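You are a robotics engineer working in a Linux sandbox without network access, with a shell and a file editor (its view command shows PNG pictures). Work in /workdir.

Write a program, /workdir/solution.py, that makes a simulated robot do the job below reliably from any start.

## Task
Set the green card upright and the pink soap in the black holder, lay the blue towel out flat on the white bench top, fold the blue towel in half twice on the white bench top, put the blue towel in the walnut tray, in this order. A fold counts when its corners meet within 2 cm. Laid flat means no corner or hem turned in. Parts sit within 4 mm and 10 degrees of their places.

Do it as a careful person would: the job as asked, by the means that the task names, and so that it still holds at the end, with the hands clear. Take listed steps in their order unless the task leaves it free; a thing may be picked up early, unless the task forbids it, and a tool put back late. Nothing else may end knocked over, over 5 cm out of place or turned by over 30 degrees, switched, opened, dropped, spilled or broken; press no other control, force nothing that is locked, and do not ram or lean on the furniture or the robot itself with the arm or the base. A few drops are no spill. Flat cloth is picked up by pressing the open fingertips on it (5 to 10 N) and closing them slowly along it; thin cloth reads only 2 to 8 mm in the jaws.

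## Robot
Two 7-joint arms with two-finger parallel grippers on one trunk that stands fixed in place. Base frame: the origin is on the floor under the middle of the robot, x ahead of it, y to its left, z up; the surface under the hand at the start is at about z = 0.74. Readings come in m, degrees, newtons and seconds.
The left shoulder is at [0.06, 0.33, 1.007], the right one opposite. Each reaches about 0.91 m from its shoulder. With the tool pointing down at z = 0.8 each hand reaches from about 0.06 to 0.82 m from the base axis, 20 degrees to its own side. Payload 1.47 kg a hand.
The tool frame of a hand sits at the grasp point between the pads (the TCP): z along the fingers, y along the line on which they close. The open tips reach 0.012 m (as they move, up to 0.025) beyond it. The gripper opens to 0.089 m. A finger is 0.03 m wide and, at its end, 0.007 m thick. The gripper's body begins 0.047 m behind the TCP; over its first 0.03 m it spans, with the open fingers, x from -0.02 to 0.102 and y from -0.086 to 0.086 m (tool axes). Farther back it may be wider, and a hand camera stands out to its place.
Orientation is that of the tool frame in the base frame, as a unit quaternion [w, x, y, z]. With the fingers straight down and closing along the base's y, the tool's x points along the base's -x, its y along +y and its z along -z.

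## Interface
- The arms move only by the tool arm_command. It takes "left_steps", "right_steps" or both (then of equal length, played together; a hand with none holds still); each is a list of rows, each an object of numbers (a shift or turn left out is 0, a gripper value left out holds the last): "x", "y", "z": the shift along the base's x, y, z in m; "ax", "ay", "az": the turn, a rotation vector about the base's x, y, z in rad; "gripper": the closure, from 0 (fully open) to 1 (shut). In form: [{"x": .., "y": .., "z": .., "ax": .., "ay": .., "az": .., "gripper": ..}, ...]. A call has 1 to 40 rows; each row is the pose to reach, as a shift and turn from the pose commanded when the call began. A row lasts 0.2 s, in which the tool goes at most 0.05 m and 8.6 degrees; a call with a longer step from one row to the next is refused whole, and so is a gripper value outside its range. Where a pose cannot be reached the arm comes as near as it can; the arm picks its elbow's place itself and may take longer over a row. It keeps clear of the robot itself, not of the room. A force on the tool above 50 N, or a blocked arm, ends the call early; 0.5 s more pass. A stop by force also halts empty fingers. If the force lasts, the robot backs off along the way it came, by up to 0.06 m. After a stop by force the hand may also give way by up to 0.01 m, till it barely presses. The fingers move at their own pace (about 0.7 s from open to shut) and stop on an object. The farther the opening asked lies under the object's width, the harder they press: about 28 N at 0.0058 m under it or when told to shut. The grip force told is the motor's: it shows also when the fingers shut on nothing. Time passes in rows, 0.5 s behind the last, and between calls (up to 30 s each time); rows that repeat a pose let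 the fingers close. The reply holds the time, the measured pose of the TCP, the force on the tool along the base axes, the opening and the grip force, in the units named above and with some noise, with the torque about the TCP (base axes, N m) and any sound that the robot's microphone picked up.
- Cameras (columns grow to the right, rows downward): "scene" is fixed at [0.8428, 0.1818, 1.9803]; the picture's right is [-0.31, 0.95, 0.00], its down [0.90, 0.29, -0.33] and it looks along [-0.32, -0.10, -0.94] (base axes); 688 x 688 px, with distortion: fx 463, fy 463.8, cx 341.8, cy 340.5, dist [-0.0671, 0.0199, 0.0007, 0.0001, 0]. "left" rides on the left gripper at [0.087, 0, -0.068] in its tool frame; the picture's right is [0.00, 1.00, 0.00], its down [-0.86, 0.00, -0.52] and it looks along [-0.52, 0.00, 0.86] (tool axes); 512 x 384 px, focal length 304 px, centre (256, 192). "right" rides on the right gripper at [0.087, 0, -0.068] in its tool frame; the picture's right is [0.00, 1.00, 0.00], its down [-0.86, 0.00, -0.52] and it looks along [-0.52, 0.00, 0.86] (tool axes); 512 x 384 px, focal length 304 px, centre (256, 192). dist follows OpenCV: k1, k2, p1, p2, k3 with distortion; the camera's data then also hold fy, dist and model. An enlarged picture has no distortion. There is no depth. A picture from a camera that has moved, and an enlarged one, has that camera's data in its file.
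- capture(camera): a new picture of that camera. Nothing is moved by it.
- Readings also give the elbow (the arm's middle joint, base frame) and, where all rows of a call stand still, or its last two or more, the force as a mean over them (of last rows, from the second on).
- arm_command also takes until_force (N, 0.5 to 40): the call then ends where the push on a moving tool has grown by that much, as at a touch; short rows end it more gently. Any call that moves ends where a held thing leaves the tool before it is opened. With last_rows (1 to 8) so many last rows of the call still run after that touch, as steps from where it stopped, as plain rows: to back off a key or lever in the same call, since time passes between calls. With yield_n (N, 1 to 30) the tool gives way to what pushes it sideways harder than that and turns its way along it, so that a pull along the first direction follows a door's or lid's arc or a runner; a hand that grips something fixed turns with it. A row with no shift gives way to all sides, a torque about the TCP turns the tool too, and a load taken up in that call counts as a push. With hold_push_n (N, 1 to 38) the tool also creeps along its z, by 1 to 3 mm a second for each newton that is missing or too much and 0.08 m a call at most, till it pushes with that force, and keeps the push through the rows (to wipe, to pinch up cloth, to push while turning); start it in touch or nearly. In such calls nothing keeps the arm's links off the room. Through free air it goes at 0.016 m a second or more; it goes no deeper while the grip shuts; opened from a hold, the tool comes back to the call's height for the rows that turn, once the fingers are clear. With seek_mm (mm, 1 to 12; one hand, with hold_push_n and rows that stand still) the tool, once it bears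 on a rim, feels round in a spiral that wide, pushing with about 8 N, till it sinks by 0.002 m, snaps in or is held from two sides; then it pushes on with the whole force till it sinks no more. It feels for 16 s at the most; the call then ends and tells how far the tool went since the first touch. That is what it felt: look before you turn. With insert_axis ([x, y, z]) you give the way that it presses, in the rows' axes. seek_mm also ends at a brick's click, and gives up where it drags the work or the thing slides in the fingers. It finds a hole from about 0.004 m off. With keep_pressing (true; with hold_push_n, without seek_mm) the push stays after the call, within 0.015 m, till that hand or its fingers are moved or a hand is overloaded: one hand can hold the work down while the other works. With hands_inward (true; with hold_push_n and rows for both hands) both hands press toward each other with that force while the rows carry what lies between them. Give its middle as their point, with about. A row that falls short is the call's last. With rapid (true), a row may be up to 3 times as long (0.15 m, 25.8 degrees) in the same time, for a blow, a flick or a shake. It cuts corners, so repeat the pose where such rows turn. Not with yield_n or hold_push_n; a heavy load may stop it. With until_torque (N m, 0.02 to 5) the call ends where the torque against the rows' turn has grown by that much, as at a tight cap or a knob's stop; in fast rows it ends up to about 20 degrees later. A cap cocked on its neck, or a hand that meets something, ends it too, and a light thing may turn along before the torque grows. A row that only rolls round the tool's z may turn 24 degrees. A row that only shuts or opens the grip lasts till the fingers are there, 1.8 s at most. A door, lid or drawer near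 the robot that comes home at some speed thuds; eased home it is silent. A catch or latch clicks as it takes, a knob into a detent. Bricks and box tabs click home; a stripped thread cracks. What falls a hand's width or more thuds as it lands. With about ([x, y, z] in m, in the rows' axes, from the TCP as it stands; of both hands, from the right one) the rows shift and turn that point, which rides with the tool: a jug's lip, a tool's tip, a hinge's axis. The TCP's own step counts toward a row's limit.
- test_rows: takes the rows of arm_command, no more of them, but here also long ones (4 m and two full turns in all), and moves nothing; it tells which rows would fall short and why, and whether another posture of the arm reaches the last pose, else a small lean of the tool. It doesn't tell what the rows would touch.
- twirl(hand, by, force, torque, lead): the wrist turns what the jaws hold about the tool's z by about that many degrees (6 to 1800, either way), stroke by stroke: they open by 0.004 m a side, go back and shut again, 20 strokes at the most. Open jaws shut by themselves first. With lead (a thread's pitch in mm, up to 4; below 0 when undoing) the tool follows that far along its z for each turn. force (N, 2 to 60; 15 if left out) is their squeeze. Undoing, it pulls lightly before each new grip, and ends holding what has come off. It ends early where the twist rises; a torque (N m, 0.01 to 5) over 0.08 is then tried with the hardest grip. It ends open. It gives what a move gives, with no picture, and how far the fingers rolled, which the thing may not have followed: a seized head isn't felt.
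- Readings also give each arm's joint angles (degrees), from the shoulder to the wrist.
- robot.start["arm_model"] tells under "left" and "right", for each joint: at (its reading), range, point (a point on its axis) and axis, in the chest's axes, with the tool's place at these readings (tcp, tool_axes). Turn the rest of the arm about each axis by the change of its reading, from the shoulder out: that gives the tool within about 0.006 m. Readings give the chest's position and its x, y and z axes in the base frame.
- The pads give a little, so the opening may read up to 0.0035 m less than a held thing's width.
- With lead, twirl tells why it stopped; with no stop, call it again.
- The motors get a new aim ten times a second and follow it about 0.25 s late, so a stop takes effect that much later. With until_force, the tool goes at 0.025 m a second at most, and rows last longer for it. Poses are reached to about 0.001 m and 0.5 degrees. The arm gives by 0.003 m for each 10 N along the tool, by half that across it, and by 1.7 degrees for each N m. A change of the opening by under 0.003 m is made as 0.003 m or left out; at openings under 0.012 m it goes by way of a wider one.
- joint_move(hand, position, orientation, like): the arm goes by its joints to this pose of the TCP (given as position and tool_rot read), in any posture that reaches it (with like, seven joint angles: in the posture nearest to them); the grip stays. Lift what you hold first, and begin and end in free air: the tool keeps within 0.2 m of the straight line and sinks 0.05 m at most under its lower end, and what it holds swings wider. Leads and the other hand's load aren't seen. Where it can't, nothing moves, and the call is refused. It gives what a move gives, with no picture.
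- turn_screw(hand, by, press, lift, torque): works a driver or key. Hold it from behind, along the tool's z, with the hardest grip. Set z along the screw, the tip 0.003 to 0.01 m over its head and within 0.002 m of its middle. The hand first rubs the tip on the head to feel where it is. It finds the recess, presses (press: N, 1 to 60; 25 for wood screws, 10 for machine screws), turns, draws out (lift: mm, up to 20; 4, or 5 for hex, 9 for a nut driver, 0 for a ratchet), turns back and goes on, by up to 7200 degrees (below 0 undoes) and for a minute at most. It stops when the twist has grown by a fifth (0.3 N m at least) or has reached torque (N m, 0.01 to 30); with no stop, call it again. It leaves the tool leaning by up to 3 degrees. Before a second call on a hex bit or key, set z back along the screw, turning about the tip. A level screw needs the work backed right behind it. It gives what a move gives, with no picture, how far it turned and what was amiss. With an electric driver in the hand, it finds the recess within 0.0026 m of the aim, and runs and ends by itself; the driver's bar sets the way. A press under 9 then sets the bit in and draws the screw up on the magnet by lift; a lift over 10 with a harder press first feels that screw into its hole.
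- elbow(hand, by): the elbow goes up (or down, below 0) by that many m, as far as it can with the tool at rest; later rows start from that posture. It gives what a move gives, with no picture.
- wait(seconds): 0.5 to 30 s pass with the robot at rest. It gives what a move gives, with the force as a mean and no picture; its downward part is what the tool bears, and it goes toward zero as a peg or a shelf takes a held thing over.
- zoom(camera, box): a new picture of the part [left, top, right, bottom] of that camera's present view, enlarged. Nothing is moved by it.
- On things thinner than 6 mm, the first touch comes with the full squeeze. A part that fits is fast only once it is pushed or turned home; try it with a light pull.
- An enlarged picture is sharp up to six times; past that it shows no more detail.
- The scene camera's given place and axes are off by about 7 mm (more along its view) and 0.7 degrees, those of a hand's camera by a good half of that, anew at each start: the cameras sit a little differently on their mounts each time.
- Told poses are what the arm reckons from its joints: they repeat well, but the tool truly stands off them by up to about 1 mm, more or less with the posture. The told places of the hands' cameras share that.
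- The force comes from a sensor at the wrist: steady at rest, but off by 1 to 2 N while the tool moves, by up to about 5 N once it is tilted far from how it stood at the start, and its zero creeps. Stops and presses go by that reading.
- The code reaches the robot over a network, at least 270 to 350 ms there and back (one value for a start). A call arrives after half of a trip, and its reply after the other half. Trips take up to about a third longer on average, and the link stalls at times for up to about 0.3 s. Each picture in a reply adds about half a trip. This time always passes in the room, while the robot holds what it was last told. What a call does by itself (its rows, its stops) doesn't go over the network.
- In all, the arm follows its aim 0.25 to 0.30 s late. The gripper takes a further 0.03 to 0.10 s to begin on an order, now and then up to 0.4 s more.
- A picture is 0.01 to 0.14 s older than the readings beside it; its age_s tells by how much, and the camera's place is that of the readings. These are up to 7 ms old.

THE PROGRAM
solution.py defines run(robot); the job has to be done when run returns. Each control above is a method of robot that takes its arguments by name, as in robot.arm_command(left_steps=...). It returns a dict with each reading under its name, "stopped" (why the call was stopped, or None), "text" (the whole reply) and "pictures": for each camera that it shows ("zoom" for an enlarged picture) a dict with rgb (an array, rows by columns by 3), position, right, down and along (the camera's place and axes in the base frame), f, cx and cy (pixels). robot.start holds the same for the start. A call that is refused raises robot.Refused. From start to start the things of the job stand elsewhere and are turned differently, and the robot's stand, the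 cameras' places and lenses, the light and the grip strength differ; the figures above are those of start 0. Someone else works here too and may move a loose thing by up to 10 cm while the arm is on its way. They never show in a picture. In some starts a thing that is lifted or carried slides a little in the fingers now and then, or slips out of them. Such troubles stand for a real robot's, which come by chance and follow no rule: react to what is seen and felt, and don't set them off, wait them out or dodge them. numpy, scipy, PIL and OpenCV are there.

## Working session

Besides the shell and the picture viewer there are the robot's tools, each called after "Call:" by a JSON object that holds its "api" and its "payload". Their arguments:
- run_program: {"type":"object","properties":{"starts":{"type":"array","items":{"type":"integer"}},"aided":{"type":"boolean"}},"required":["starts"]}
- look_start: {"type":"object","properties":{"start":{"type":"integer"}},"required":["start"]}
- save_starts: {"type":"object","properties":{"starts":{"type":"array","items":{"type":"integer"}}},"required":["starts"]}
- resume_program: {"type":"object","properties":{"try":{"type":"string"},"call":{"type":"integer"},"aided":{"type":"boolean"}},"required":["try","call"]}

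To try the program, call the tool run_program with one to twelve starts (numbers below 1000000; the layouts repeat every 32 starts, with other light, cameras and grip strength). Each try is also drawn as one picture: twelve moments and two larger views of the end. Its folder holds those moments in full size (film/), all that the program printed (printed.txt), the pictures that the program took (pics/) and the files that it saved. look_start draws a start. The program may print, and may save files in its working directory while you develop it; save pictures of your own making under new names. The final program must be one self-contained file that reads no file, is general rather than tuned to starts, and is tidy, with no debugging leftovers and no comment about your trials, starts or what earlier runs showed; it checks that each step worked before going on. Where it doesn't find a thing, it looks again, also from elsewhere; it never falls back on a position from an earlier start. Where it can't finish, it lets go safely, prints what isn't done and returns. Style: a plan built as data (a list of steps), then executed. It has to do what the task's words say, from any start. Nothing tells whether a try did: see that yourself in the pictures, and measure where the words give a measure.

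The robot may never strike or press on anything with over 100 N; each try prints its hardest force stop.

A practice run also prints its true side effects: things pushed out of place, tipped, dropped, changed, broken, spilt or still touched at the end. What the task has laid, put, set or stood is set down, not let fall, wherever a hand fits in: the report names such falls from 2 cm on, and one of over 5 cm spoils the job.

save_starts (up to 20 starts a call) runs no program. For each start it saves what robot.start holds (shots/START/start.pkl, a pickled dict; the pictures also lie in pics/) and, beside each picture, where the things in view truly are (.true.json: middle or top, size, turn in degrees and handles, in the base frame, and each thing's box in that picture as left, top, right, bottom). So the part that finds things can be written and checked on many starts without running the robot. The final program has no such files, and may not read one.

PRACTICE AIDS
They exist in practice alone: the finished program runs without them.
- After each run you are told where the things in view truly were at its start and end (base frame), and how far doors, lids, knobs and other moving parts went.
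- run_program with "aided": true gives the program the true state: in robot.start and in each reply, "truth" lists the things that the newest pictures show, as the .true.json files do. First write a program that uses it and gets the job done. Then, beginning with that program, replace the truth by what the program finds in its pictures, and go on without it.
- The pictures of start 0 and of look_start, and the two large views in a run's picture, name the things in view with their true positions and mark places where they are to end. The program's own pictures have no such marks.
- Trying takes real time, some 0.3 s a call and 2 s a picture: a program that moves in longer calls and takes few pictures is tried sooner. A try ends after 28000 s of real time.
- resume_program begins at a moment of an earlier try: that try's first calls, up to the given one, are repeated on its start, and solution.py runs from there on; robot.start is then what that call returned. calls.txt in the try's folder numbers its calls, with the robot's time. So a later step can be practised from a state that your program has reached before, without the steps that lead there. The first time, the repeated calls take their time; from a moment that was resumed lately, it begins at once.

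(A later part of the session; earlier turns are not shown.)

```bash
cd /workdir && cat src/i_flat.py src/k_plan.py dev.py
```

```text
# ---------------------------------------------------------------- laying the towel out

class Spreader:
    """Lays the towel out flat: it finds its way to the two corners of a short hem, lifts them and draws the rest out."""

    SHORT, LONG = 0.31, 0.44   # the most that the grips on a short and on a long hem are apart
    HALF = np.array([LENGTH, WIDTH]) / 2

    def __init__(self, cloth):
        self.cloth, self.rig, self.station = cloth, cloth.rig, cloth.station
        self.twists = cycle((0, 70, -70, 180))
        self.doubts, self.failed = {}, []
        self.room = self.site = self.trails = self.anchor = None

    def choose_site(self):
        self.room = Room(self.station)
        self.trails = {h: self.trail_site(h) for h in HANDS}
        reaches = [(h, (end * (LENGTH / 2 - 0.04), SIDE[h] * 0.13), limit) for h in HANDS for end, limit in ((1, 0.82), (-1, 0.72))]
        cost, self.site = self.room.site(LENGTH, [WIDTH], reaches)
        log('  flat site', round(cost, 2), self.site.origin[:2].round(2), round(self.site.yaw))  # DEV

    def trail_site(self, anchor):
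        """Where one hand can draw the towel out behind it so that the other gets at its corners, after the cost."""
        free = other(anchor)
        reaches = [(anchor, (0.21, 0.0), 0.68), (anchor, (-0.25, 0.0), 0.8), (free, (0.2, 0.0), 0.76), (free, (0.02, 0.0), 0.72)]
        pairs = [{anchor: (-0.25, 0.0), free: point} for point in ((0.02, 0.06), (0.02, -0.06), (0.2, 0.0))]
        return self.room.site(0.52, [0.1, 0.24, 0.24], reaches, pairs, range(-180, 180, 10), 0.09)

    def wide_site(self, anchor, span):
        """Where the hands can lay a long hem or a diagonal so that the free hand then gets at the next corner, after the cost."""
        widths, options = [0.24 if span > self.LONG else span + 0.04, span + 0.04], []
        for way in (-1, 1):
            ends = [{h: (x, SIDE[h] * way * span / 2) for h in HANDS} for x in (-0.19, 0.13)]
            corner = (-0.1, SIDE[anchor] * way * (widths[0] / 2 - 0.02))
            reaches = [(h, end[h], limit) for h in HANDS for end, limit in zip(ends, (0.85, 0.8))] + [(other(anchor), corner, 0.77)]
            yaws = np.arange(-60, 61, 10) + 90 * (1 - way)
            bare = [corner, ends[1][anchor]] if span < self.LONG else [corner]
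            options.append(self.room.site(0.29, widths, reaches, ends + [{**ends[1], other(anchor): corner}], yaws, bare=bare))
        return min(options, key=lambda option: option[0])

    def cost(self, hand, corner, along):
        tried = sum(np.linalg.norm(place - corner.tip) < 0.012 for place in self.failed)
        return self.cloth.approach(hand, Pinch.at(corner, along))[0] + corner.doubt + 3 * tried

    def take(self, corners, hems):
        self.anchor = next(iter(self.cloth.holding), None)
        self.failed += [corner.tip for corner in corners.values()]
        self.doubts.update({h: corner.doubt for h, corner in corners.items()})
        self.doubts.update({h: corner.doubt for h, corner in self.cloth.take_corners(corners, hems).items()})
        self.cloth.raise_grips()
        self.failed.clear()
        dev_held(self.cloth)  # DEV

    def take_pair(self, outline):
        """Takes two free corners, if there are such; best those that a whole short hem joins."""
        options = []
        for left, right in product([c for c in outline.corners if c.doubt < 2.5], repeat=2):
            span, along = np.linalg.norm(right.tip - left.tip), unit(right.tip - left.tip)
            if span > 0.19 and along[1] < 0.4:
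                corners, hems = {"left": left, "right": right}, {"left": along, "right": -along}
                cost = (sum(self.cost(h, corners[h], hems[h]) + corners[h].doubt + 10 * (1 - (corners[h].edges @ hems[h]).max())
                            for h in HANDS) + 3 * (1 + along[1]) + 80 * max(0.28 - span, 0) + 3 * (span > self.SHORT)
                        + self.cloth.crowding({h: Pinch.at(corners[h], hems[h]) for h in HANDS}))
                options += [(cost + 8 * (span > self.SHORT), corners, hems)] * int(cost < 16)
                log('  pair', round(cost, 1), round(span, 2))  # DEV
        if options:
            self.take(*min(options, key=lambda option: option[0])[1:])
        return bool(options)

    def handicap(self, hand):
        """How much worse this hand is placed than the other to draw the towel out."""
        return 2 * max(self.trails[hand][0] - self.trails[other(hand)][0], 0)

    def take_on_top(self, pinches):
        """Makes the handiest of these pinches on top of the heap. Returns the hand."""
        options = [(*self.cloth.approach(h, pinch), h, pinch) for h in HANDS for pinch in pinches]
        _, facing, hand, pinch = min(options, key=lambda option: option[0] + self.handicap(option[2]))
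        self.cloth.hover({hand: pinch}, {hand: facing})
        self.cloth.pinch({hand: pinch}, {hand: facing}, feel=True)
        return hand

    def peel(self):
        """Takes the top layer alone at the open corner of a folded towel."""
        self.cloth.layered = False
        corner = self.cloth.sheet(TOP + 0.012)[1][3]
        tip = self.cloth.layers("scene", corner, TOP + 0.015)[0]
        hand = self.take_on_top([Pinch(tip + 0.02 * hem + 0.026 * side, hem, 0.04, 5.0) for hem, side in permutations(corner.edges)])
        self.doubts[hand] = 1.0
        self.cloth.raise_grips()
        dev_held(self.cloth)  # DEV

    def take_first(self, outline):
        """Takes a free corner, if there is one."""
        options = [(self.cost(h, c, hem) + self.handicap(h), h, c, hem) for h in HANDS for c in outline.corners for hem in c.edges]
        cost, hand, corner, hem = min(options, key=lambda option: option[0], default=(99, None, None, None))
        if cost < 10:
            self.take({hand: corner}, {hand: hem})
        return cost < 10

    def take_second(self, outline, reach=1.0, limit=17):
        """Takes another corner with the free hand, best one that a short hem joins to the held one."""
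        anchor, = self.cloth.holding
        hand, held, options = other(anchor), self.rig.position(anchor)[:2], []
        for corner in outline.corners:
            span = np.linalg.norm(held - corner.tip)
            for hem in corner.edges if 0.16 < span < reach and corner.doubt < 5 else []:
                joined = hem @ unit(held - corner.tip) > 0.85
                cost = corner.doubt + 2 * (not joined) + 4 * (span > self.SHORT) + 60 * max(0.225 - span, 0)
                options.append((cost + self.cost(hand, corner, hem), corner, hem))
        cost, corner, hem = min(options, key=lambda option: option[0], default=(99, None, None))
        dev_trail(self.cloth, outline, 'second')  # DEV
        log('  second', round(cost, 1), np.round([o[0] for o in options], 1))  # DEV
        if cost < limit:
            self.take({hand: corner}, {hand: hem})
        return cost < limit

    def haul(self, outline):
        """Draws the heap to where both hands get at it, and so also changes its shape."""
        goal = self.room.site(0.34, [0.3], [(h, (0.1, 0.0), 0.68) for h in HANDS])[1].origin[:2]
        depth = ndimage.distance_transform_edt(outline.mask) * outline.grid.cell
        places = outline.grid.places((depth > 0.025) & (depth < 0.035))
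        middle = outline.points.mean(0)
        way = goal - middle if np.linalg.norm(goal - middle) > 0.05 else direction(np.random.uniform(0, 360)) * 0.08
        hand = self.take_on_top([Pinch(places[np.argmax(places @ way)], direction(angle), 0.06) for angle in (0, 45, 90, 135)])
        pose = self.rig.pose(hand).but(lean=(0.0, 0.0))
        self.rig.go({hand: [self.rig.leaning(hand, pose.but(at_height(way * share, 0.0), z=TOP + z))
                            for share, z in ((0.1, 0.07), (0.9, 0.07), (1.0, 0.03))]}, 0.15)
        self.cloth.let_go([hand])

    def trail(self):
        """Lets the towel hang from one corner and draws it out over the bench."""
        anchor, = self.cloth.holding
        site = self.trails[anchor][1]
        self.cloth.park()
        self.cloth.raise_grips()
        self.cloth.carry(site, [(0.21, 0.55), (0.2, 0.5), (-0.2, 0.08), (-0.25, 0.04)], twist=next(self.twists) * -SIDE[anchor])
        self.cloth.centre = site.origin[:2]

    def hang(self):
        """Lifts the two held corners and finds out how far apart they are."""
        start = max(-0.29, 0.2 - self.site.origin[0])
        self.cloth.carry(self.site, [(-0.1, 0.3), (start, 0.46)], float(np.clip(self.cloth.edge()[2] - 0.02, 0.2, 0.36)))
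        return self.cloth.stretch(0.5)

    def lay_wide(self, span):
        """Lays a long hem or a diagonal down, so that the other corners show. Keeps one end of all but a whole long hem."""
        sites = {h: self.wide_site(h, span) for h in HANDS}
        kept = min(HANDS, key=lambda h: sites[h][0] + self.doubts[h] + 2 * (h == self.anchor))
        log('  wide', kept, self.anchor, {h: (round(c, 1), s.origin[:2].round(2).tolist(), round(s.yaw)) for h, (c, s) in sites.items()})  # DEV
        site, drop = sites[kept][1], 0.27 if span < self.LONG else 0.23
        stops = [(-0.17, 0.4), (-0.19, drop + 0.01), (-0.1, drop - 0.025), (-0.04, drop - 0.08), (0.09, 0.06), (0.13, 0.016)]
        self.cloth.carry(site, stops, span - 0.01)
        self.cloth.centre = site.origin[:2]
        if 0.35 < span < 0.42:
            return self.cloth.sweep_off({h: site.axes[:, 0] for h in HANDS})
        self.cloth.let_go([other(kept)])
        outline = self.cloth.look()
        spare = sum(corner.doubt < 1 for corner in outline.corners) > 1
        if not self.take_second(outline, self.SHORT, 7 if spare else 14) and (spare or self.handicap(kept) > 4):
            self.cloth.let_go([kept])

    def draw_out(self, span):
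        """Draws the towel, held by a short hem, away from the robot onto the bench; its lower hem meets the top trailing."""
        ways = {h: self.site.axes[:, 0] for h in HANDS}
        if span < 0.25 and self.anchor:   # the older grip lies across the long hem
            self.cloth.holding[self.anchor] -= 90 * SIDE[self.anchor]
            ways[self.anchor] = SIDE[self.anchor] * self.site.axes[:, 1]
            log('  turned', self.anchor)  # DEV
        start, end = self.site.inward(self.cloth.edge()[0])[0], LENGTH / 2 - 0.045
        stops = [(start + 0.01, 0.43), (start + 0.12, 0.395), (start + 0.2, 0.33), (end - 0.05, 0.06), (end, 0.014)]
        self.cloth.carry(self.site, stops, span - 0.006)
        self.cloth.sweep_off(ways)
        self.cloth.centre, self.cloth.yaw = self.site.origin[:2], wrap(self.site.yaw, 180)

    def advance(self):
        """One move towards a flat towel, by what the hands hold. Returns whether it ended with the towel drawn out."""
        if self.cloth.layered:
            self.peel()
        elif not self.cloth.holding:
            outline = self.cloth.look()
            if not self.take_pair(outline) and not self.take_first(outline):
                self.haul(outline)
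        elif len(self.cloth.holding) == 1:
            self.trail()
            self.take_second(self.cloth.look())
        else:
            span = self.hang()
            if span < 0.285:
                self.draw_out(span)
                return True
            self.lay_wide(span)
        return False

    def lies_flat(self):
        outline, corners = self.cloth.sheet(TOP + 0.005)
        tips = np.array([corner.tip for corner in corners])
        spans = np.linalg.norm(tips[[0, 1, 2, 3, 0, 1]] - tips[[1, 2, 3, 0, 2, 3]], axis=1)
        full = np.array([WIDTH, LENGTH] * 2 + [math.hypot(WIDTH, LENGTH)] * 2)
        scale = np.clip(np.median(spans / full), 0.985, 1.015)
        filled = outline.area / cv2.contourArea(tips.astype(np.float32))
        log('  flat?', ((spans / scale - full) * 1000).round(), round(scale, 3), round(filled, 3))  # DEV
        dev_measure(self, tips)  # DEV
        return np.all(np.abs(spans / scale - full) < 0.015) and 0.96 < filled < 1.04

    def spread(self):
        self.choose_site()
        if self.cloth.make_room(self.site.outward(self.station.level_points(-self.HALF, self.HALF) - UP * TOP)[:, :2], 0.022):
            self.choose_site()
        troubles = 0
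        for _ in range(12):
            try:
                if self.advance():
                    return
                troubles = 0
            except Trouble as trouble:
                show(self.rig, f'trouble {trouble}')  # DEV
                troubles += 1
                self.cloth.let_go(self.cloth.empty_hands())
                if troubles > 1:
                    self.cloth.put_down()
        raise Trouble("no short hem of the towel could be taken")


# ---------------------------------------------------------------- the plan

PATIENCE = 3000.0   # the seconds after which the work is not begun anew


class Step(NamedTuple):
    words: str
    act: Callable
    check: Callable
    tries: int
    builds_on_last: bool = False
    lasts: Callable = None


def plan(fitter, spreader, folder):
    return [Step("get ready", fitter.station.prepare, fitter.station.ready, 3),
            Step("set the green card upright in the black holder", partial(fitter.place, CARD_PART),
                 partial(fitter.seated, CARD_PART), 10, lasts=partial(fitter.in_holder, CARD_PART)),
            Step("set the pink soap in the black holder", partial(fitter.place, SOAP_PART),
                 partial(fitter.seated, SOAP_PART), 10, lasts=partial(fitter.in_holder, SOAP_PART)),
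            Step("lay the blue towel out flat", spreader.spread, spreader.lies_flat, 40),
            Step("fold the blue towel in half", folder.first_fold, folder.folded_once, 12, builds_on_last=True),
            Step("fold the blue towel in half again", folder.second_fold, folder.folded_twice, 10, builds_on_last=True),
            Step("put the blue towel in the walnut tray", folder.put_away, folder.in_tray, 6, builds_on_last=True)]


def attempt(action):
    """What an action returns, or None where it went wrong."""
    try:
        return action()
    except Exception as trouble:
        log('TROUBLE', trouble if isinstance(trouble, Trouble) else traceback.format_exc())  # DEV
        print("trouble:", trouble)
        return None


def execute(steps, station, cloth):
    """Works through the steps, going back as far as a failure has undone them. Returns those that are left."""
    index, tries = 0, [0] * len(steps)
    index = dev_begin(station, cloth)  # DEV
    while index < len(steps) and tries[index] < steps[index].tries:
        step = steps[index]
        if station.rig.state["clock"] > PATIENCE and not step.builds_on_last:
            break
        tries[index] += 1
        dev_step(station, cloth, index, step)  # DEV
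        attempt(step.act)
        attempt(cloth.put_down)
        attempt(station.survey)
        if attempt(step.check):
            index += 1
        else:
            log('FAILED', step.words)  # DEV
            while steps[index].builds_on_last and not attempt(steps[index - 1].check):
< truncated lines 280-464 >
...ea/LENGTH/WIDTH:.2f} open {op}',*['| %.1f %s'%(k.doubt,'' if C is None else '#%d d%.0f'%(np.linalg.norm(C[:,:2]-k.tip,axis=1).argmin(),1000*np.linalg.norm(C[:,:2]-k.tip,axis=1).min())) for k in O.corners[:4] if k.doubt<6])
def dev_corner(c,hand,view,O,corner,near):
    C,op=dev_truth(c); n=c.rig.n
    cv2.imwrite(f'c_{n:03d}.png',dev_draw(view,O,C,250))
    if not near: return log('  close',n,hand,'none')
    k=near[0]; log('  close',n,hand,'doubt %.1f moved'%k.doubt,((k.tip-corner.tip)*1000).round(),'' if C is None else '#%d d%.1f'%(np.linalg.norm(C[:,:2]-k.tip,axis=1).argmin(),1000*np.linalg.norm(C[:,:2]-k.tip,axis=1).min()))
def dev_fold(F,tag):
    if tag=='down': F.rig.call('capture',camera=max(F.cloth.holding,key=lambda h:F.rig.position(h)[0]))
    t=truth(F.rig,'blue towel')
    if not t or 'own_corners' not in t: return
    C=np.array(t['own_corners']); R=rot2(F.cloth.yaw); Z=((C[:,2]-TOP)*1000).round().astype(int).tolist(); C=C[:,:2]
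    if spread(C)>0.15:
        out=[]
        for a,b in((0,3),(1,2)):
            lo,hi=(a,b) if Z[a]<Z[b] else (b,a); out.append((((C[lo]@R)[1]),((C[hi]-C[lo])@R*1000).round().astype(int).tolist()))
        log(f'[{F.rig.state["clock"]:.0f} rt{time.time()-T0:.0f}]',tag,'top-base L,R',[o[1] for o in sorted(out,reverse=True)],'z',Z,'open',t['lies_open'])
    else:
        o=np.array(getattr(F,'order',np.argsort(Z))); log(f'[{F.rig.state["clock"]:.0f} rt{time.time()-T0:.0f}]',tag,'layers',((C[o]-C[o[0]])@R*1000).round().astype(int).tolist(),'z',np.array(Z)[o].tolist(),'#',o.tolist(),'SPREAD %.1f'%(spread(C)*1000),'open',t['lies_open'],'top',t['top_z'])
def dev_sheet(F,z,tag):
    K=F.sheet(z); T=np.array([k.tip for k in K]); log('  sides',(np.linalg.norm(T-np.roll(T,-1,0),axis=1)*1000).round(),'yaw %.0f'%F.yaw,T.mean(0).round(3)); dev_fold(F,tag)
X=dict(sweep=0.021,op=0.05,F=8,inset=0.017,tilt=14,end=0,short=0.063,z=0.06,comb=None,nearer=0.005,ahead=0.02,peak=0.35,speed=0.16,first=[np.linspace(0.1, 0.7, 6)],legs=((0.8,0.9,1.0),(1.0,)),top=0.08,tgap=0.008,tF=10,ttilt=14,zc=0.09,lc=14,th=0.015,more=0,path=[(0.15,0.09,14),(0.07,0.09,14),(0,0.03,14)])
def vary(V):
    v=V[variant()%len(V)]; X.update(v); log(v)
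def dev_side(F,hand='right'):
    rig=F.rig; t=truth(rig,'blue towel'); C=np.array(t['own_corners']).mean(0); way=direction(F.cloth.yaw)
    rig.travel({hand:Pose(at_height(C[:2]-across(way)*0.05+way*0.0,TOP+0.07),F.cloth.yaw,opening=0.089)})
    rig.call('capture',camera=hand); rig.rise([hand],TOP+0.14)

_Station=Station
def Station(robot): return station(robot)[0]
BEGIN=None; CK=None
def dev_begin(st,c):
    e=st.extra
    if isinstance(e,dict): c.centre,c.yaw=e['centre'],e['yaw']
    return BEGIN if BEGIN is not None else e['index'] if isinstance(e,dict) else 0
STOP_AT=None; MAXT=1500; MAXBACK=1; _seen=[]
def dev_step(st,c,index,step):
    checkpoint(st,'STEP %d %s'%(index,step.words[:34]),dict(index=index,centre=c.centre,yaw=c.yaw))
    _seen.append(index); back=sum(b<a for a,b in zip(_seen,_seen[1:]))
    if index==STOP_AT or back>MAXBACK or st.rig.state['clock']-st.rig.robot.start['clock']>MAXT: log('STOPPED'); raise Stop()
_run=run
def run(robot):
    try: _run(robot)
    except Stop: pass
def dev_dump(F,tag,view,**k):
    d={a:getattr(view,a) for a in ('rgb','position','axes','focal','centre','dist','size','clear','cast')}
    pickle.dump(dict(view=d,truth=truth(F.rig,'blue towel'),yaw=F.cloth.yaw,**k),open(f'd_{F.rig.n:03d}_{tag}.pkl','wb'))
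def dev_after(F,bases):
    if not truth(F.rig,'blue towel'): return
    for h,b in bases.items():
        if h==max(HANDS,key=lambda h:F.rig.position(h)[0]): dev_dump(F,h,F.eyes.look(h,F.station.level_points(b.tip-0.07,b.tip+0.07,2)),base=b.tip,edges=b.edges)
def dev_measure(F,tips):
    t=truth(F.rig,'blue towel')
    if not t: return
    if t['lies_open']>0.7: return log('  TRUE open',t['lies_open'],'top',t['top_z'])
    dev_fold(F,'TRUE')
def dev_end(st,c,left):
    log(f'[{st.rig.state["clock"]:.0f} rt{time.time()-T0:.0f}] END',[s.words for s in left])
def lay(rig,tag,order=None):
    t=truth(rig,'blue towel'); C=np.array(t['own_corners']); o=np.array(order if order is not None else np.argsort(C[:,2]))
    log(f'[{rig.state["clock"]:.0f} rt{time.time()-T0:.0f}]',tag,'base',(C[o[0],:2]*1000).round(1).tolist(),'rel',((C[o]-C[o[0]])[1:,:2]*1000).round().astype(int).tolist(),'z',((C[o,2]-TOP)*1000).round().astype(int).tolist(),'SPREAD %.1f'%(spread(C)*1000),'top',t['top_z'])
    return C[o]
class Stop(BaseException): pass
def dev_over(F,bases):
    rig=F.rig
    if not truth(rig,'blue towel'): return
    far=max(F.cloth.holding,key=lambda h:rig.position(h)[0]); rig.call('capture',camera=far)
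    C=np.array(truth(rig,'blue towel')['own_corners']); R=rot2(F.cloth.yaw); o=np.argsort(C[:,2])
    if spread(C)<0.15:
        log('  OVER rel',((C[o]-C[o[0]])[1:,:2]@R*1000).round().astype(int).tolist(),'z',((C[o,2]-TOP)*1000).round().astype(int).tolist(),'hands',[((rig.position(h)-C[o[0]])[:2]@R*1000).round().astype(int).tolist() for h in (far,other(far))],"seen",((bases[far].tip-C[o[0],:2])@R*1000).round().tolist(),'base',(C[o[0],:2]*1000).round().tolist(),[rig.opening(h) for h in (far,other(far))])
def fold2_only(robot):
    st,_=station(robot); c=Cloth(st); dev_begin(st,c); F=Folder(c); F.second_fold(); lay(st.rig,'LANDED'); return F
def dev_film(F):
    if X.get('film'): F.rig.call('capture',camera=max(HANDS,key=lambda h:F.rig.position(h)[0]))
def dev_release(F,starts):
    rig=F.rig
    if not X.get('rel'): return
    P={h:rig.pose(h) for h in HANDS}; way=at_height(unit(sum(P[h].position-starts[h].position for h in HANDS)[:2]),0)
    rig.play({h:[p.but(way*f+UP*u,opening=o) for f,u,o in X['rel']] for h,p in P.items()}); F.cloth.holding.clear(); rig.rise(HANDS,TOP+0.14)
def quick2(robot):
    st,_=station(robot); c=Cloth(st); dev_begin(st,c); F=Folder(c); F.second_fold(); lay(st.rig,'LANDED'); return F
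def nudge(rig,h,C,d,F,op,tilt,inx=0.025,gap=0.004,n=4):
    # left finger's inner face `gap` beyond the top layer's edge
    P=Pose(at_height(C[3,:2]+(-inx,gap-op/2),TOP+0.026),0,(0,-tilt),opening=op)
    rig.travel({h:P},TOP+0.06)
    rig.play({h:[P]*3+[P.but((0,d*s/2,0),opening=op-d*s) for s in np.linspace(0,1,n+1)[1:]]+[P.but((0,d/2,0))]},hold_push_n=F); show(rig,'nudged')
    rig.call('capture',camera=h); lay(rig,'held',[3,0,1,2])
    rig.rise([h],TOP+0.09,0.08); rig.call('capture',camera=h); return lay(rig,f'F{F} d{d} op{op} tilt{tilt}',[3,0,1,2])
def worm(rig,h,C,d,F,op,inx=0.025,inset=0.012,n=5):
    P=Pose(at_height(C[3,:2]+(-inx,-inset-op/2),TOP+0.018),0,opening=op)
    rig.travel({h:P},TOP+0.06); S=np.linspace(0,1,n+1)[1:]
    rig.play({h:[P]*4+[P.but((0,d*s/2,0),opening=op-d*s) for s in S]+[P.but((0,d/2+d*s/2,0),opening=op-d+d*s) for s in S]+[P.but((0,d,0))]},hold_push_n=F); show(rig,'wormed')
    rig.call('capture',camera=h); lay(rig,'held',[3,0,1,2])
    rig.rise([h],TOP+0.09,0.08); rig.call('capture',camera=h); return lay(rig,f'worm F{F} d{d} op{op}',[3,0,1,2])
def tug(rig,h,C,d,F,op,inx=0.022,inset=0.01,z=0.04,n=4):
    P=Pose(at_height(C[3,:2]+(-inx,-inset-op/2),TOP+0.018),0,opening=op)
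    rig.travel({h:P},TOP+0.06); S=np.linspace(0,1,n+1)[1:]
    rig.play({h:[P]*4+[P.but(opening=op-op*s) for s in S]},hold_push_n=F); show(rig,'pinched')
    rig.go({h:[P.but(z=TOP+z),P.but((0,d,0),z=TOP+z),P.but((0,d,0),z=TOP+0.028)]},0.05)
    rig.call('capture',camera=h); lay(rig,'held',[3,0,1,2])
    Q=rig.pose(h); rig.play({h:[Q.but((0,op*s/2,0),opening=0.008+op*s) for s in S]})
    rig.rise([h],TOP+0.09,0.08); rig.call('capture',camera=h); return lay(rig,f'tug F{F} d{d} op{op}',[3,0,1,2])
def dev_layers(c,camera,view,corner,z,top,outer):
    t=truth(c.rig,'blue towel'); R=rot2(c.yaw); P=np.vstack([top,outer]); est=((outer-top)@R*1000).round().astype(int).tolist()
    d={a:getattr(view,a) for a in ('rgb','position','axes','focal','centre','dist','size','clear','cast')}
    pickle.dump(dict(view=d,truth=t,yaw=c.yaw,base=corner.tip,inward=corner.inward,z=z),open(f'l_{c.rig.n:03d}_{camera}.pkl','wb'))
    if not t or 'own_corners' not in t: return log('  layers',c.rig.n,camera,'est',est,'%.1f'%(spread(P)*1000))
    C=np.array(t['own_corners']); C=C[np.linalg.norm(C[:,:2]-corner.tip,axis=1)<0.1]; C=C[np.argsort(C[:,2])]
    if len(C): log('  layers',c.rig.n,camera,'est',est,'%.1f'%(spread(P)*1000),'| true',((C[1:,:2]-C[0,:2])@R*1000).round().astype(int).tolist(),'SPREAD %.1f'%(spread(C)*1000),'top err',((top-C[-1,:2])@R*1000).round().astype(int).tolist())
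def held_id(c,hand):
    C,_=dev_truth(c); return int(np.linalg.norm(C-c.rig.position(hand),axis=1).argmin())
def dev_trail(c,O,tag):
    C,op=dev_truth(c)
    if C is None: return
    h,=c.holding; a=held_id(c,h); p=c.rig.position(h)[:2]; out=[]
    for name,i in (('D',a^1),('B',3-a),('C',a^2)):
        near=[k for k in O.corners if np.linalg.norm(k.tip-C[i,:2])<0.018]
        out.append('%s r%.2f z%2.0f in%3.0f %s'%(name,np.linalg.norm(C[i,:2]-p),(C[i,2]-TOP)*1000,1000*np.linalg.norm(O.border-C[i,:2],axis=1).min(),'dbt%4.1f'%near[0].doubt if near else '  -    '))
    log('  TRAIL',c.rig.n,tag,h[0],'#%d'%a,'open %.2f'%op,'q3 %.0f'%c.rig.joints(h)[2],' | '.join(out))
def dev_held(c):
    if not truth(c.rig,'blue towel') and not getattr(c.rig,'aided',False): return
    c.rig.call('capture',camera='scene'); C,_=dev_truth(c)
    if C is None: return
    log('  HELD',*['%s #%d d%.0f o%.1f'%(h[0],held_id(c,h),1000*np.linalg.norm(C-c.rig.position(h),axis=1).min(),1000*c.rig.opening(h)) for h in c.holding])
def flat_only(robot):
    st=_Station(robot); st.pics=robot.start['pictures']; st.rig.aided=True; st.prepare(); c=Cloth(st); S=Spreader(c)
    try: execute2([Step("flat",S.spread,S.lies_flat,12)],st,c)
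    except Stop: pass
def execute2(steps,st,c):
    left=execute(steps,st,c); dev_end(st,c,left)
def dev_held(c):
    if not AIDED: return
    c.rig.call('capture',camera='scene'); C,_=dev_truth(c)
    if C is None: return
    log('  HELD',*['%s #%d d%.0f o%.1f'%(h[0],held_id(c,h),1000*np.linalg.norm(C-c.rig.position(h),axis=1).min(),1000*c.rig.opening(h)) for h in c.holding])
def run(robot):
    global AIDED
    AIDED='truth' in robot.start
    try: _run(robot)
    except Stop: pass
Rig.n=0
def shape4(F):
    o,K=F.cloth.sheet(TOP+0.018); T=np.array([k.tip for k in K]); log('  sides',(np.linalg.norm(T-np.roll(T,-1,0),axis=1)*1000).round(),'filled %.3f'%(o.area/cv2.contourArea(T.astype(np.float32)))); dev_fold(F,'TRUE'); F.rig.call('zoom',camera='scene',box=F.eyes.box('scene',F.station.level_points(T.mean(0)-0.15,T.mean(0)+0.15,2))) if hasattr(F.eyes,'box') else None
def one_hand(robot,hand,d,spring=0.058,z=0.06,twist=0,shift=0.0):
    st,_=station(robot); c=Cloth(st); dev_begin(st,c); F=Folder(c); rig=st.rig
    nl,nr,fr,fl=c.sheet(TOP+0.01)[1]; way=across(direction(c.yaw)); hem=unit(nr.tip-fr.tip); inward=across(-hem)
    mk=lambda k: Pinch(k.tip+d*hem+0.017*inward,hem,tilt=14*inward,height=0.017,sweep=0.021*inward)
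    facing=c.approach(hand,mk(fr))[1]; c.hover({hand:mk(fr)},{hand:facing})
    k=c.close_look(hand,fr,TOP+0.008) or fr
    c.pinch({hand:mk(k)},{hand:facing}); S={hand:rig.pose(hand)}
    base=fl.moved(k.tip-fr.tip+way*0.005); h2=unit(nl.tip-fl.tip)
    aim=lambda b:{hand:at_height(b.tip+(d-0.002+shift)*h2+spring*across(h2),TOP+z)}
    rig.go(F.arch(S,aim(base),np.linspace(0.1,0.7,6),14*way),0.12)
    base=c.close_look(hand,base,TOP+0.01,0.05) or base
    rig.go(F.arch(S,aim(base),(0.8,0.9,1.0),14*way),0.08); dev_fold(F,'over'); szoom(rig,at_height(base.tip,TOP),0.2)
    c.let_go([hand]); c.centre=c.centre+way*WIDTH/4; shape4(F); return F
def held_towel(robot):
    st,_=station(robot); c=Cloth(st); S=Spreader(c); rig=st.rig; S.choose_site()
    yaw=c.edge.__func__.__get__(c)() if False else None
    c.holding.update(left=0,right=0); yaw=c.edge()[1]
    for h in HANDS: c.holding[h]=0 if abs(wrap(rig.pose(h).heading-yaw+90*SIDE[h]))<90 else 180
    log('holding',c.holding,c.edge()); return st,c,S
def both(rig):
    for h in HANDS: rig.call('capture',camera=h)
def landed(robot):
    st,_=station(robot); c=Cloth(st); dev_begin(st,c); c.centre=np.array(truth(st.rig,'blue towel')['centre'][:2]) if truth(st.rig,'blue towel') else None; F=Folder(c)
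    return st,c,F
def state2(F,tag):
    rig=F.rig; rig.call('capture',camera='scene'); t=truth(rig,'blue towel'); C=np.array(t['own_corners']); R=rot2(F.cloth.yaw)
    if not hasattr(F,'order'): F.order=np.argsort(C[:,2])
    o=F.order; log(f'[{rig.state["clock"]:.0f}]',tag,((C[o[1:],:2]-C[o[0],:2])@R*1000).round().astype(int).tolist(),'base',(C[o[0],:2]@R*1000).round().astype(int).tolist(),'z',((C[o,2]-TOP)*1000).round().astype(int).tolist(),'SPREAD %.1f'%(spread(C)*1000),'top',t['top_z'])
def iron(F,hand,corner,z,x0,x1,inx,op=0.0,speed=0.06,lean=0):
    rig=F.rig; along=direction(F.cloth.yaw); way=across(along); p=lambda x:corner.tip-inx*along-x*way
    pin=Pinch(p(x0),-along,op,height=z,tilt=lean*way); fac=F.cloth.approach(hand,pin)[1]; a=F.cloth.pose_for(hand,pin,fac); b=F.cloth.pose_for(hand,Pinch(p(x1),-along,op,height=z,tilt=lean*way),fac)
    rig.travel({hand:a},TOP+0.08); rig.go({hand:[b]},speed); rig.rise([hand],TOP+0.09)
def midfold(F,hands):
    c=F.cloth; rig=F.rig; nl,nr,fr,fl=[k.tip for k in c.sheet(TOP+0.01)[1]]
    t=truth(rig,'blue towel'); C=np.array(t['own_corners'])[:,:2]; err=C.mean(0)-(fl+fr)/2; way=unit(fl-fr); along=-across(way); err=way*(err@way)
    far=(fl+fr)/2+err; near=(nl+nr)/2+err; near=far+along*((near-far)@along); log('err',err*1000,'near off',((nl+nr)/2+err-near)@way*1000)
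    Z=np.array(t['own_corners'])[:,2]; y=C@way; R_=np.argsort(y)[:2]; L_=np.argsort(y)[2:]; R_=R_[np.argsort(-Z[R_])]; L_=L_[np.argsort(Z[L_])]; F.order=np.r_[R_,L_]
    if len(hands)==2: pins={hands[0]:Pinch(near+X['dn']*along+X['off']*way,along,X['op'],X['F'],tilt=X['nl']*along,height=0.014),hands[1]:Pinch(far-X['df']*along+X['off']*way,-along,X['op'],X['F'],height=0.014)}
    else: pins={hands[0]:Pinch(near+X['dn']*along+X['off']*way,-along,X['op'],X['F'],height=0.014)}
    fac={h:c.approach(h,p)[1] for h,p in pins.items()}; c.hover(pins,fac); c.pinch(pins,fac)
    S={h:rig.pose(h) for h in pins}
    P=lambda st:{h:[rig.leaning(h,S[h].but(at_height(way*y,0),z=TOP+z,lean=pins[h].tilt+l*way),along) for y,z,l in st] for h in S}
    rig.go(P(X['up']),0.1); show(rig,'up'); state2(F,'hang')
    rig.go(P(X['lay']),0.08); state2(F,'down'); rig.call('capture',camera=hands[-1])
    c.let_go(list(S),0.06,-X['rs']*at_height(way,0)); state2(F,'LANDED')
def settle(F,stops,back):
    hand,towel=F.take_crease(); path=partial(F.carrying,hand,F.cloth.holding[hand]); bed=towel@Frame.level((0,-back,0),0)
    F.rig.go({hand:path(towel,stops[0])},0.12); state2(F,'  lifted'); F.rig.go({hand:path(bed,stops[1])},0.08); state2(F,'  down'); F.spread_crease(hand,bed); state2(F,'settled')
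def dev_state(F,tag):
    t=truth(F.rig,'blue towel')
    if not t or 'own_corners' not in t: return log('  ',tag)
    dev_fold(F,tag)
```

```bash
cd /workdir && tail -20 src/k_plan.py && cat src/e_outline.py && cat lg2.sh lg.sh && head -40 dev.py | cut -c1-260
```

```text
        attempt(station.survey)
        if attempt(step.check):
            index += 1
        else:
            log('FAILED', step.words)  # DEV
            while steps[index].builds_on_last and not attempt(steps[index - 1].check):
                index -= 1
        index = next((i for i, done in enumerate(steps[:index]) if done.lasts and not attempt(done.lasts)), index)
    return steps[index:]


def run(robot):
    station = Station(robot)
    fitter, cloth = Fitter(station), Cloth(station)
    left = execute(plan(fitter, Spreader(cloth), Folder(cloth)), station, cloth)
    for action in (fitter.put_back, cloth.put_down, station.park):
        attempt(action)
    dev_end(station, cloth, left)  # DEV
    for step in left:
        print("not done:", step.words)


# ---------------------------------------------------------------- the towel's silhouette

LENGTH, WIDTH = 0.44, 0.295


class Corner:
    """A corner of a silhouette, with the straight edges that leave it."""

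    def __init__(self, tip, edges, lengths=(0.1, 0.1), blunt=0.0):
        self.tip, self.edges = np.array(tip, float), np.array(edges, float)
        self.lengths, self.blunt, self.covered = np.array(lengths), blunt, 0.0
        self.inward = unit(self.edges.sum(0))
        self.angle = math.degrees(math.acos(np.clip(self.edges[0] @ self.edges[1], -1.0, 1.0)))

    def moved(self, shift):
        return Corner(self.tip + shift, self.edges)

    @property
    def doubt(self):
        """Near 0 for a free corner of the cloth itself; above 2 for what is more likely made by a fold."""
        return (((self.angle - 90) / 11) ** 2 + (max(self.blunt - 0.002, 0) / 0.002) ** 2
                + np.sum(np.maximum(0.045 - self.lengths, 0) / 0.012) + self.covered)


class Outline:
    """The silhouette of the blue cloth, seen from above."""

    STEP = 0.002

    def __init__(self, view, centre, half, z=TOP + 0.005):
        self.grid = grid = Grid(np.asarray(centre)[:2] - half, np.asarray(centre)[:2] + half, max(0.001, half / 280))
        blue, seen = grid.from_above(view, z, blueness(view))
        self.seen = seen & (grid.from_above(view, z, view.clear)[0] > 0)
        self.light = np.log(grid.from_above(view, z, view.colour[..., 2])[0] + 1.0)
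        labels, count = ndimage.label(ndimage.binary_opening((cv2.GaussianBlur(blue, (0, 0), 0.7) > 0.5) & seen))
        sizes = np.bincount(labels.ravel(), minlength=2)[1:]
        self.mask = ndimage.binary_fill_holes(labels == np.argmax(sizes) + 1)
        self.area = self.mask.sum() * grid.cell ** 2
        self.points = grid.places(self.mask)[::7]
        self.border = self.trace() if self.area > 4e-4 else np.zeros((0, 2))

    def trace(self):
        contour = max(cv2.findContours(self.mask.astype(np.uint8), cv2.RETR_EXTERNAL, cv2.CHAIN_APPROX_NONE)[0], key=len)
        line = self.grid.place(contour[::1 if cv2.contourArea(contour, True) > 0 else -1, 0])
        line = ndimage.gaussian_filter1d(line, 1.0, axis=0, mode="wrap")
        run = np.r_[0.0, np.cumsum(np.linalg.norm(np.diff(line, axis=0), axis=1))]
        return np.column_stack([np.interp(np.arange(0.0, run[-1], self.STEP), run, part) for part in line.T])

    @cached_property
    def known(self):
        """Which points of the border are the cloth's edge, and not that of something in front."""
        clear = ndimage.binary_erosion(self.seen, iterations=4).astype(np.float32)
        return self.grid.read(clear, self.border, order=0) > 0.5

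    def edge(self, index, sense):
        """The straight stretch of border that leaves a point: a point on it, its direction and its length."""
        order = (index + sense * np.arange(2, min(250, len(self.border) // 2))) % len(self.border)
        points, count = self.border[order], 5
        while count < len(points) and self.known[order[count]]:
            chord = points[count] - points[0]
            if np.abs((points[:count] - points[0]) @ across(unit(chord))).max() > 0.0008 + 0.03 * np.linalg.norm(chord):
                break
            count += 1
        near = points[:min(max(count - 2, 4), 22)]
        way = np.linalg.svd(near - near.mean(0))[2][0]
        return near.mean(0), way * np.sign(way @ (near[-1] - near[0])), (count + 1) * self.STEP

    def sheet(self, yaw):
        """The silhouette's four extreme corners, near left, near right, far right and far left as seen along `yaw`."""
        way = direction(yaw + wrap(cv2.minAreaRect(self.border.astype(np.float32))[2] - yaw, 90))
        tips = [self.border[np.argmax(self.border @ (x * way + y * across(way)))] for x, y in ((-1, 1), (-1, -1), (1, -1), (1, 1))]
        return [Corner(tip, (unit(tips[i - 3] - tip), unit(tips[i - 1] - tip))) for i, tip in enumerate(tips)]

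    def steepness(self, blur):
        """By what share the brightness changes in a millimetre; it is high where one layer ends on another."""
        return ndimage.gaussian_gradient_magnitude(self.light, blur / self.grid.cell) * 0.001 / self.grid.cell

    @property
    def plain(self):
        """Whether no edge of a turned corner or a pleat runs across the top."""
        inner = ndimage.distance_transform_edt(self.mask) * self.grid.cell > 0.036
        return inner.any() and np.percentile(self.steepness(0.0012)[inner & self.seen], 99.5) < 0.03

    def layers(self, inward):
        """At the open corner of a pile: the tip of the top layer, and the tips that stand out furthest."""
        reach = round(0.055 / self.grid.cell)
        cells = np.dstack(np.mgrid[-reach:reach + 1, -reach:reach + 1][::-1])
        depth = np.linalg.norm(cells, axis=2)
        wedge = ((cells @ inward >= 0.8 * depth) & (depth <= reach)).astype(np.float32)
        steep = self.steepness(0.0008)
        labels = ndimage.label(~self.mask | (steep > max(0.035, 4 * np.median(steep[self.mask]))), np.ones((3, 3)))[0]
        rough = ((labels > 0) & (np.bincount(labels.ravel())[labels] > 12)).astype(np.float32)
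        smooth = self.grid.places(self.mask & (cv2.filter2D(rough, -1, wedge, borderType=cv2.BORDER_CONSTANT) < 3.5))
        if not len(smooth):
            raise Trouble("the top layer of the towel is not smooth")
        outer = [self.border[np.argmin(self.border @ direction(angle_of(inward) + swing))] for swing in (-25, 0, 25)]
        return smooth[np.argmin(smooth @ inward)], np.array(outer)

    @cached_property
    def corners(self):
        """The outward corners, the likeliest to be the cloth's own first."""
        if len(self.border) < 40:
            return []
        before, after = self.border - np.roll(self.border, 5, 0), np.roll(self.border, -5, 0) - self.border
        bend = np.degrees(np.arctan2(before[:, 0] * after[:, 1] - before[:, 1] * after[:, 0], np.sum(before * after, 1)))
        inner = ndimage.binary_erosion(self.mask, iterations=round(0.006 / self.grid.cell))
        places, steep = self.grid.places(inner), self.steepness(0.0015)[inner]
        found = []
        for index in np.flatnonzero((bend > 40) & (bend == ndimage.maximum_filter1d(bend, 11, mode="wrap"))):
            if not self.known[(index + np.arange(-5, 6)) % len(bend)].all():
                continue
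            (a, first, reach), (b, second, other_reach) = self.edge(index, 1), self.edge(index, -1)
            if abs(first @ second) > 0.87:
                continue
            tip = a + first * np.linalg.solve(np.column_stack([first, -second]), b - a)[0]
            corner = Corner(tip, (first, second), (reach, other_reach), np.linalg.norm(self.border - tip, axis=1).min())
            near = np.linalg.norm(places - tip, axis=1) < 0.048
            corner.covered = min(3.0, 30 * np.mean(steep[near] > 0.03)) if near.any() else 3.0
            found.append(corner)
        return sorted(found, key=lambda corner: corner.doubt)
#!/bin/bash
F='survey|close|pinched|again|HELD|raised|TRAIL|plain|tray gap|flat site|in hand|TEXT|load |seated'
W=${W:-175} ./lg.sh "$@" | grep -v -E "$F" | sed -E 's/np.float64//g; s/stopped in row [0-9]+ //; s/\((left|right) hand\): the force on the tool changed by as mu[ch]* *//; s/ rt[0-9]+//; s/ l: p=.*//' | uniq
#!/bin/bash
# lg.sh RUN [starts]
r=$1; shift
for d in runs/${r}_start*; do s=${d##*start}; if [ $# -gt 0 ] && ! [[ " $* " == *" $s "* ]]; then continue; fi; echo "== $s"; grep -v -E '^(in hand|   err|lowered|true up)' $d/log.txt | sed -E 's/F=\[[^]]*\] //g; s/ +/ /g; s/; the commanded.*one//' | cut -c1-${W:-170}; done
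import glob, os, time, json
for _f in sorted(glob.glob('/workdir/src/*.py')):
    exec(compile(open(_f).read(), _f, 'exec'), globals())
np.set_printoptions(precision=4, suppress=True, linewidth=200)
def truth(r, name):
    st = r.state if hasattr(r,'state') else r
    for t in st.get('truth') or []:
        if t['name']==name: return t
def proj(p, X):
    v=np.asarray(X)-p['position']; return np.array([p['cx']+p['f']*(v@p['right'])/(v@p['along']), p['cy']+p['f']*(v@p['down'])/(v@p['along'])])
def szoom(rig, X, half=0.25):
    p=rig.robot.start['pictures']['scene'] if 'scene' in rig.robot.start['pictures'] else None
    if p is None:
        p=rig.call('capture',camera='scene')['pictures']['scene']; rig.robot.start['pictures']['scene']=p
    u,w=proj(p,X); s=half*p['f']/((np.asarray(X)-p['position'])@p['along'])
    return rig.call('zoom',camera='scene',box=[int(max(u-s,0)),int(max(w-s,0)),int(min(u+s,688)),int(min(w+s,688))])
def log(*a):
    print(*a,file=open('log.txt','a'))
def show(rig, tag):
    s=rig.state
    log(f"[{s['clock']:.1f} rt{time.time()-T0:.0f}] {tag} {(s.get('stopped') or '')[:70]}", *[f"{h[0]}: p={rig.position(h).round(3)} F={rig.force(h)} o={rig.opening(h)}" for h in HANDS])
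T0=time.time()

def xpinch(rig, poses, force=6, opening=0.04, n=2):
    rig.move({h:[p.but(z=max(p.position[2]+0.05,0.83),opening=opening),p] for h,p in poses.items()})
    P={h:p.but(z=0.748) for h,p in poses.items()}
    rig.move({h:[p] for h,p in P.items()},speed=0.1)
    P={h:rig.pose(h) for h in poses}
    rig.play({h:[p]*3+[p.but(opening=o) for o in np.linspace(opening,0,n+1)[1:]] for h,p in P.items()},hold_push_n=force); show(rig,'pinched')
def near_heading(rig,h,pos,hd):
    az=rig.chain[h].azimuth(pos); return az+wrap(hd-az,180)
def park(rig):
    rig.move({'left':[Pose([0.25,0.55,1.0],45,opening=0.04)],'right':[Pose([0.25,-0.55,1.0],-45,opening=0.04)]})
def tc(rig):
    t=truth(rig,'blue towel'); C=np.array(t['own_corners']); log('  corners',C.tolist(),'open',t['lies_open'],'top',t['top_z'],'edges',np.linalg.norm(C-np.roll(C,-1,0),axis=1).round(3)); return C
def variant():
    n=int(open('/workdir/variant').read()); open('/workdir/variant','w').write(str(n+1)); log('variant',n); return n
def look(rig,half=0.3):
    c=truth(rig,'blue towel')['centre']; szoom(rig,c,half); return tc(rig)
def aside(rig,hands=HANDS):
```

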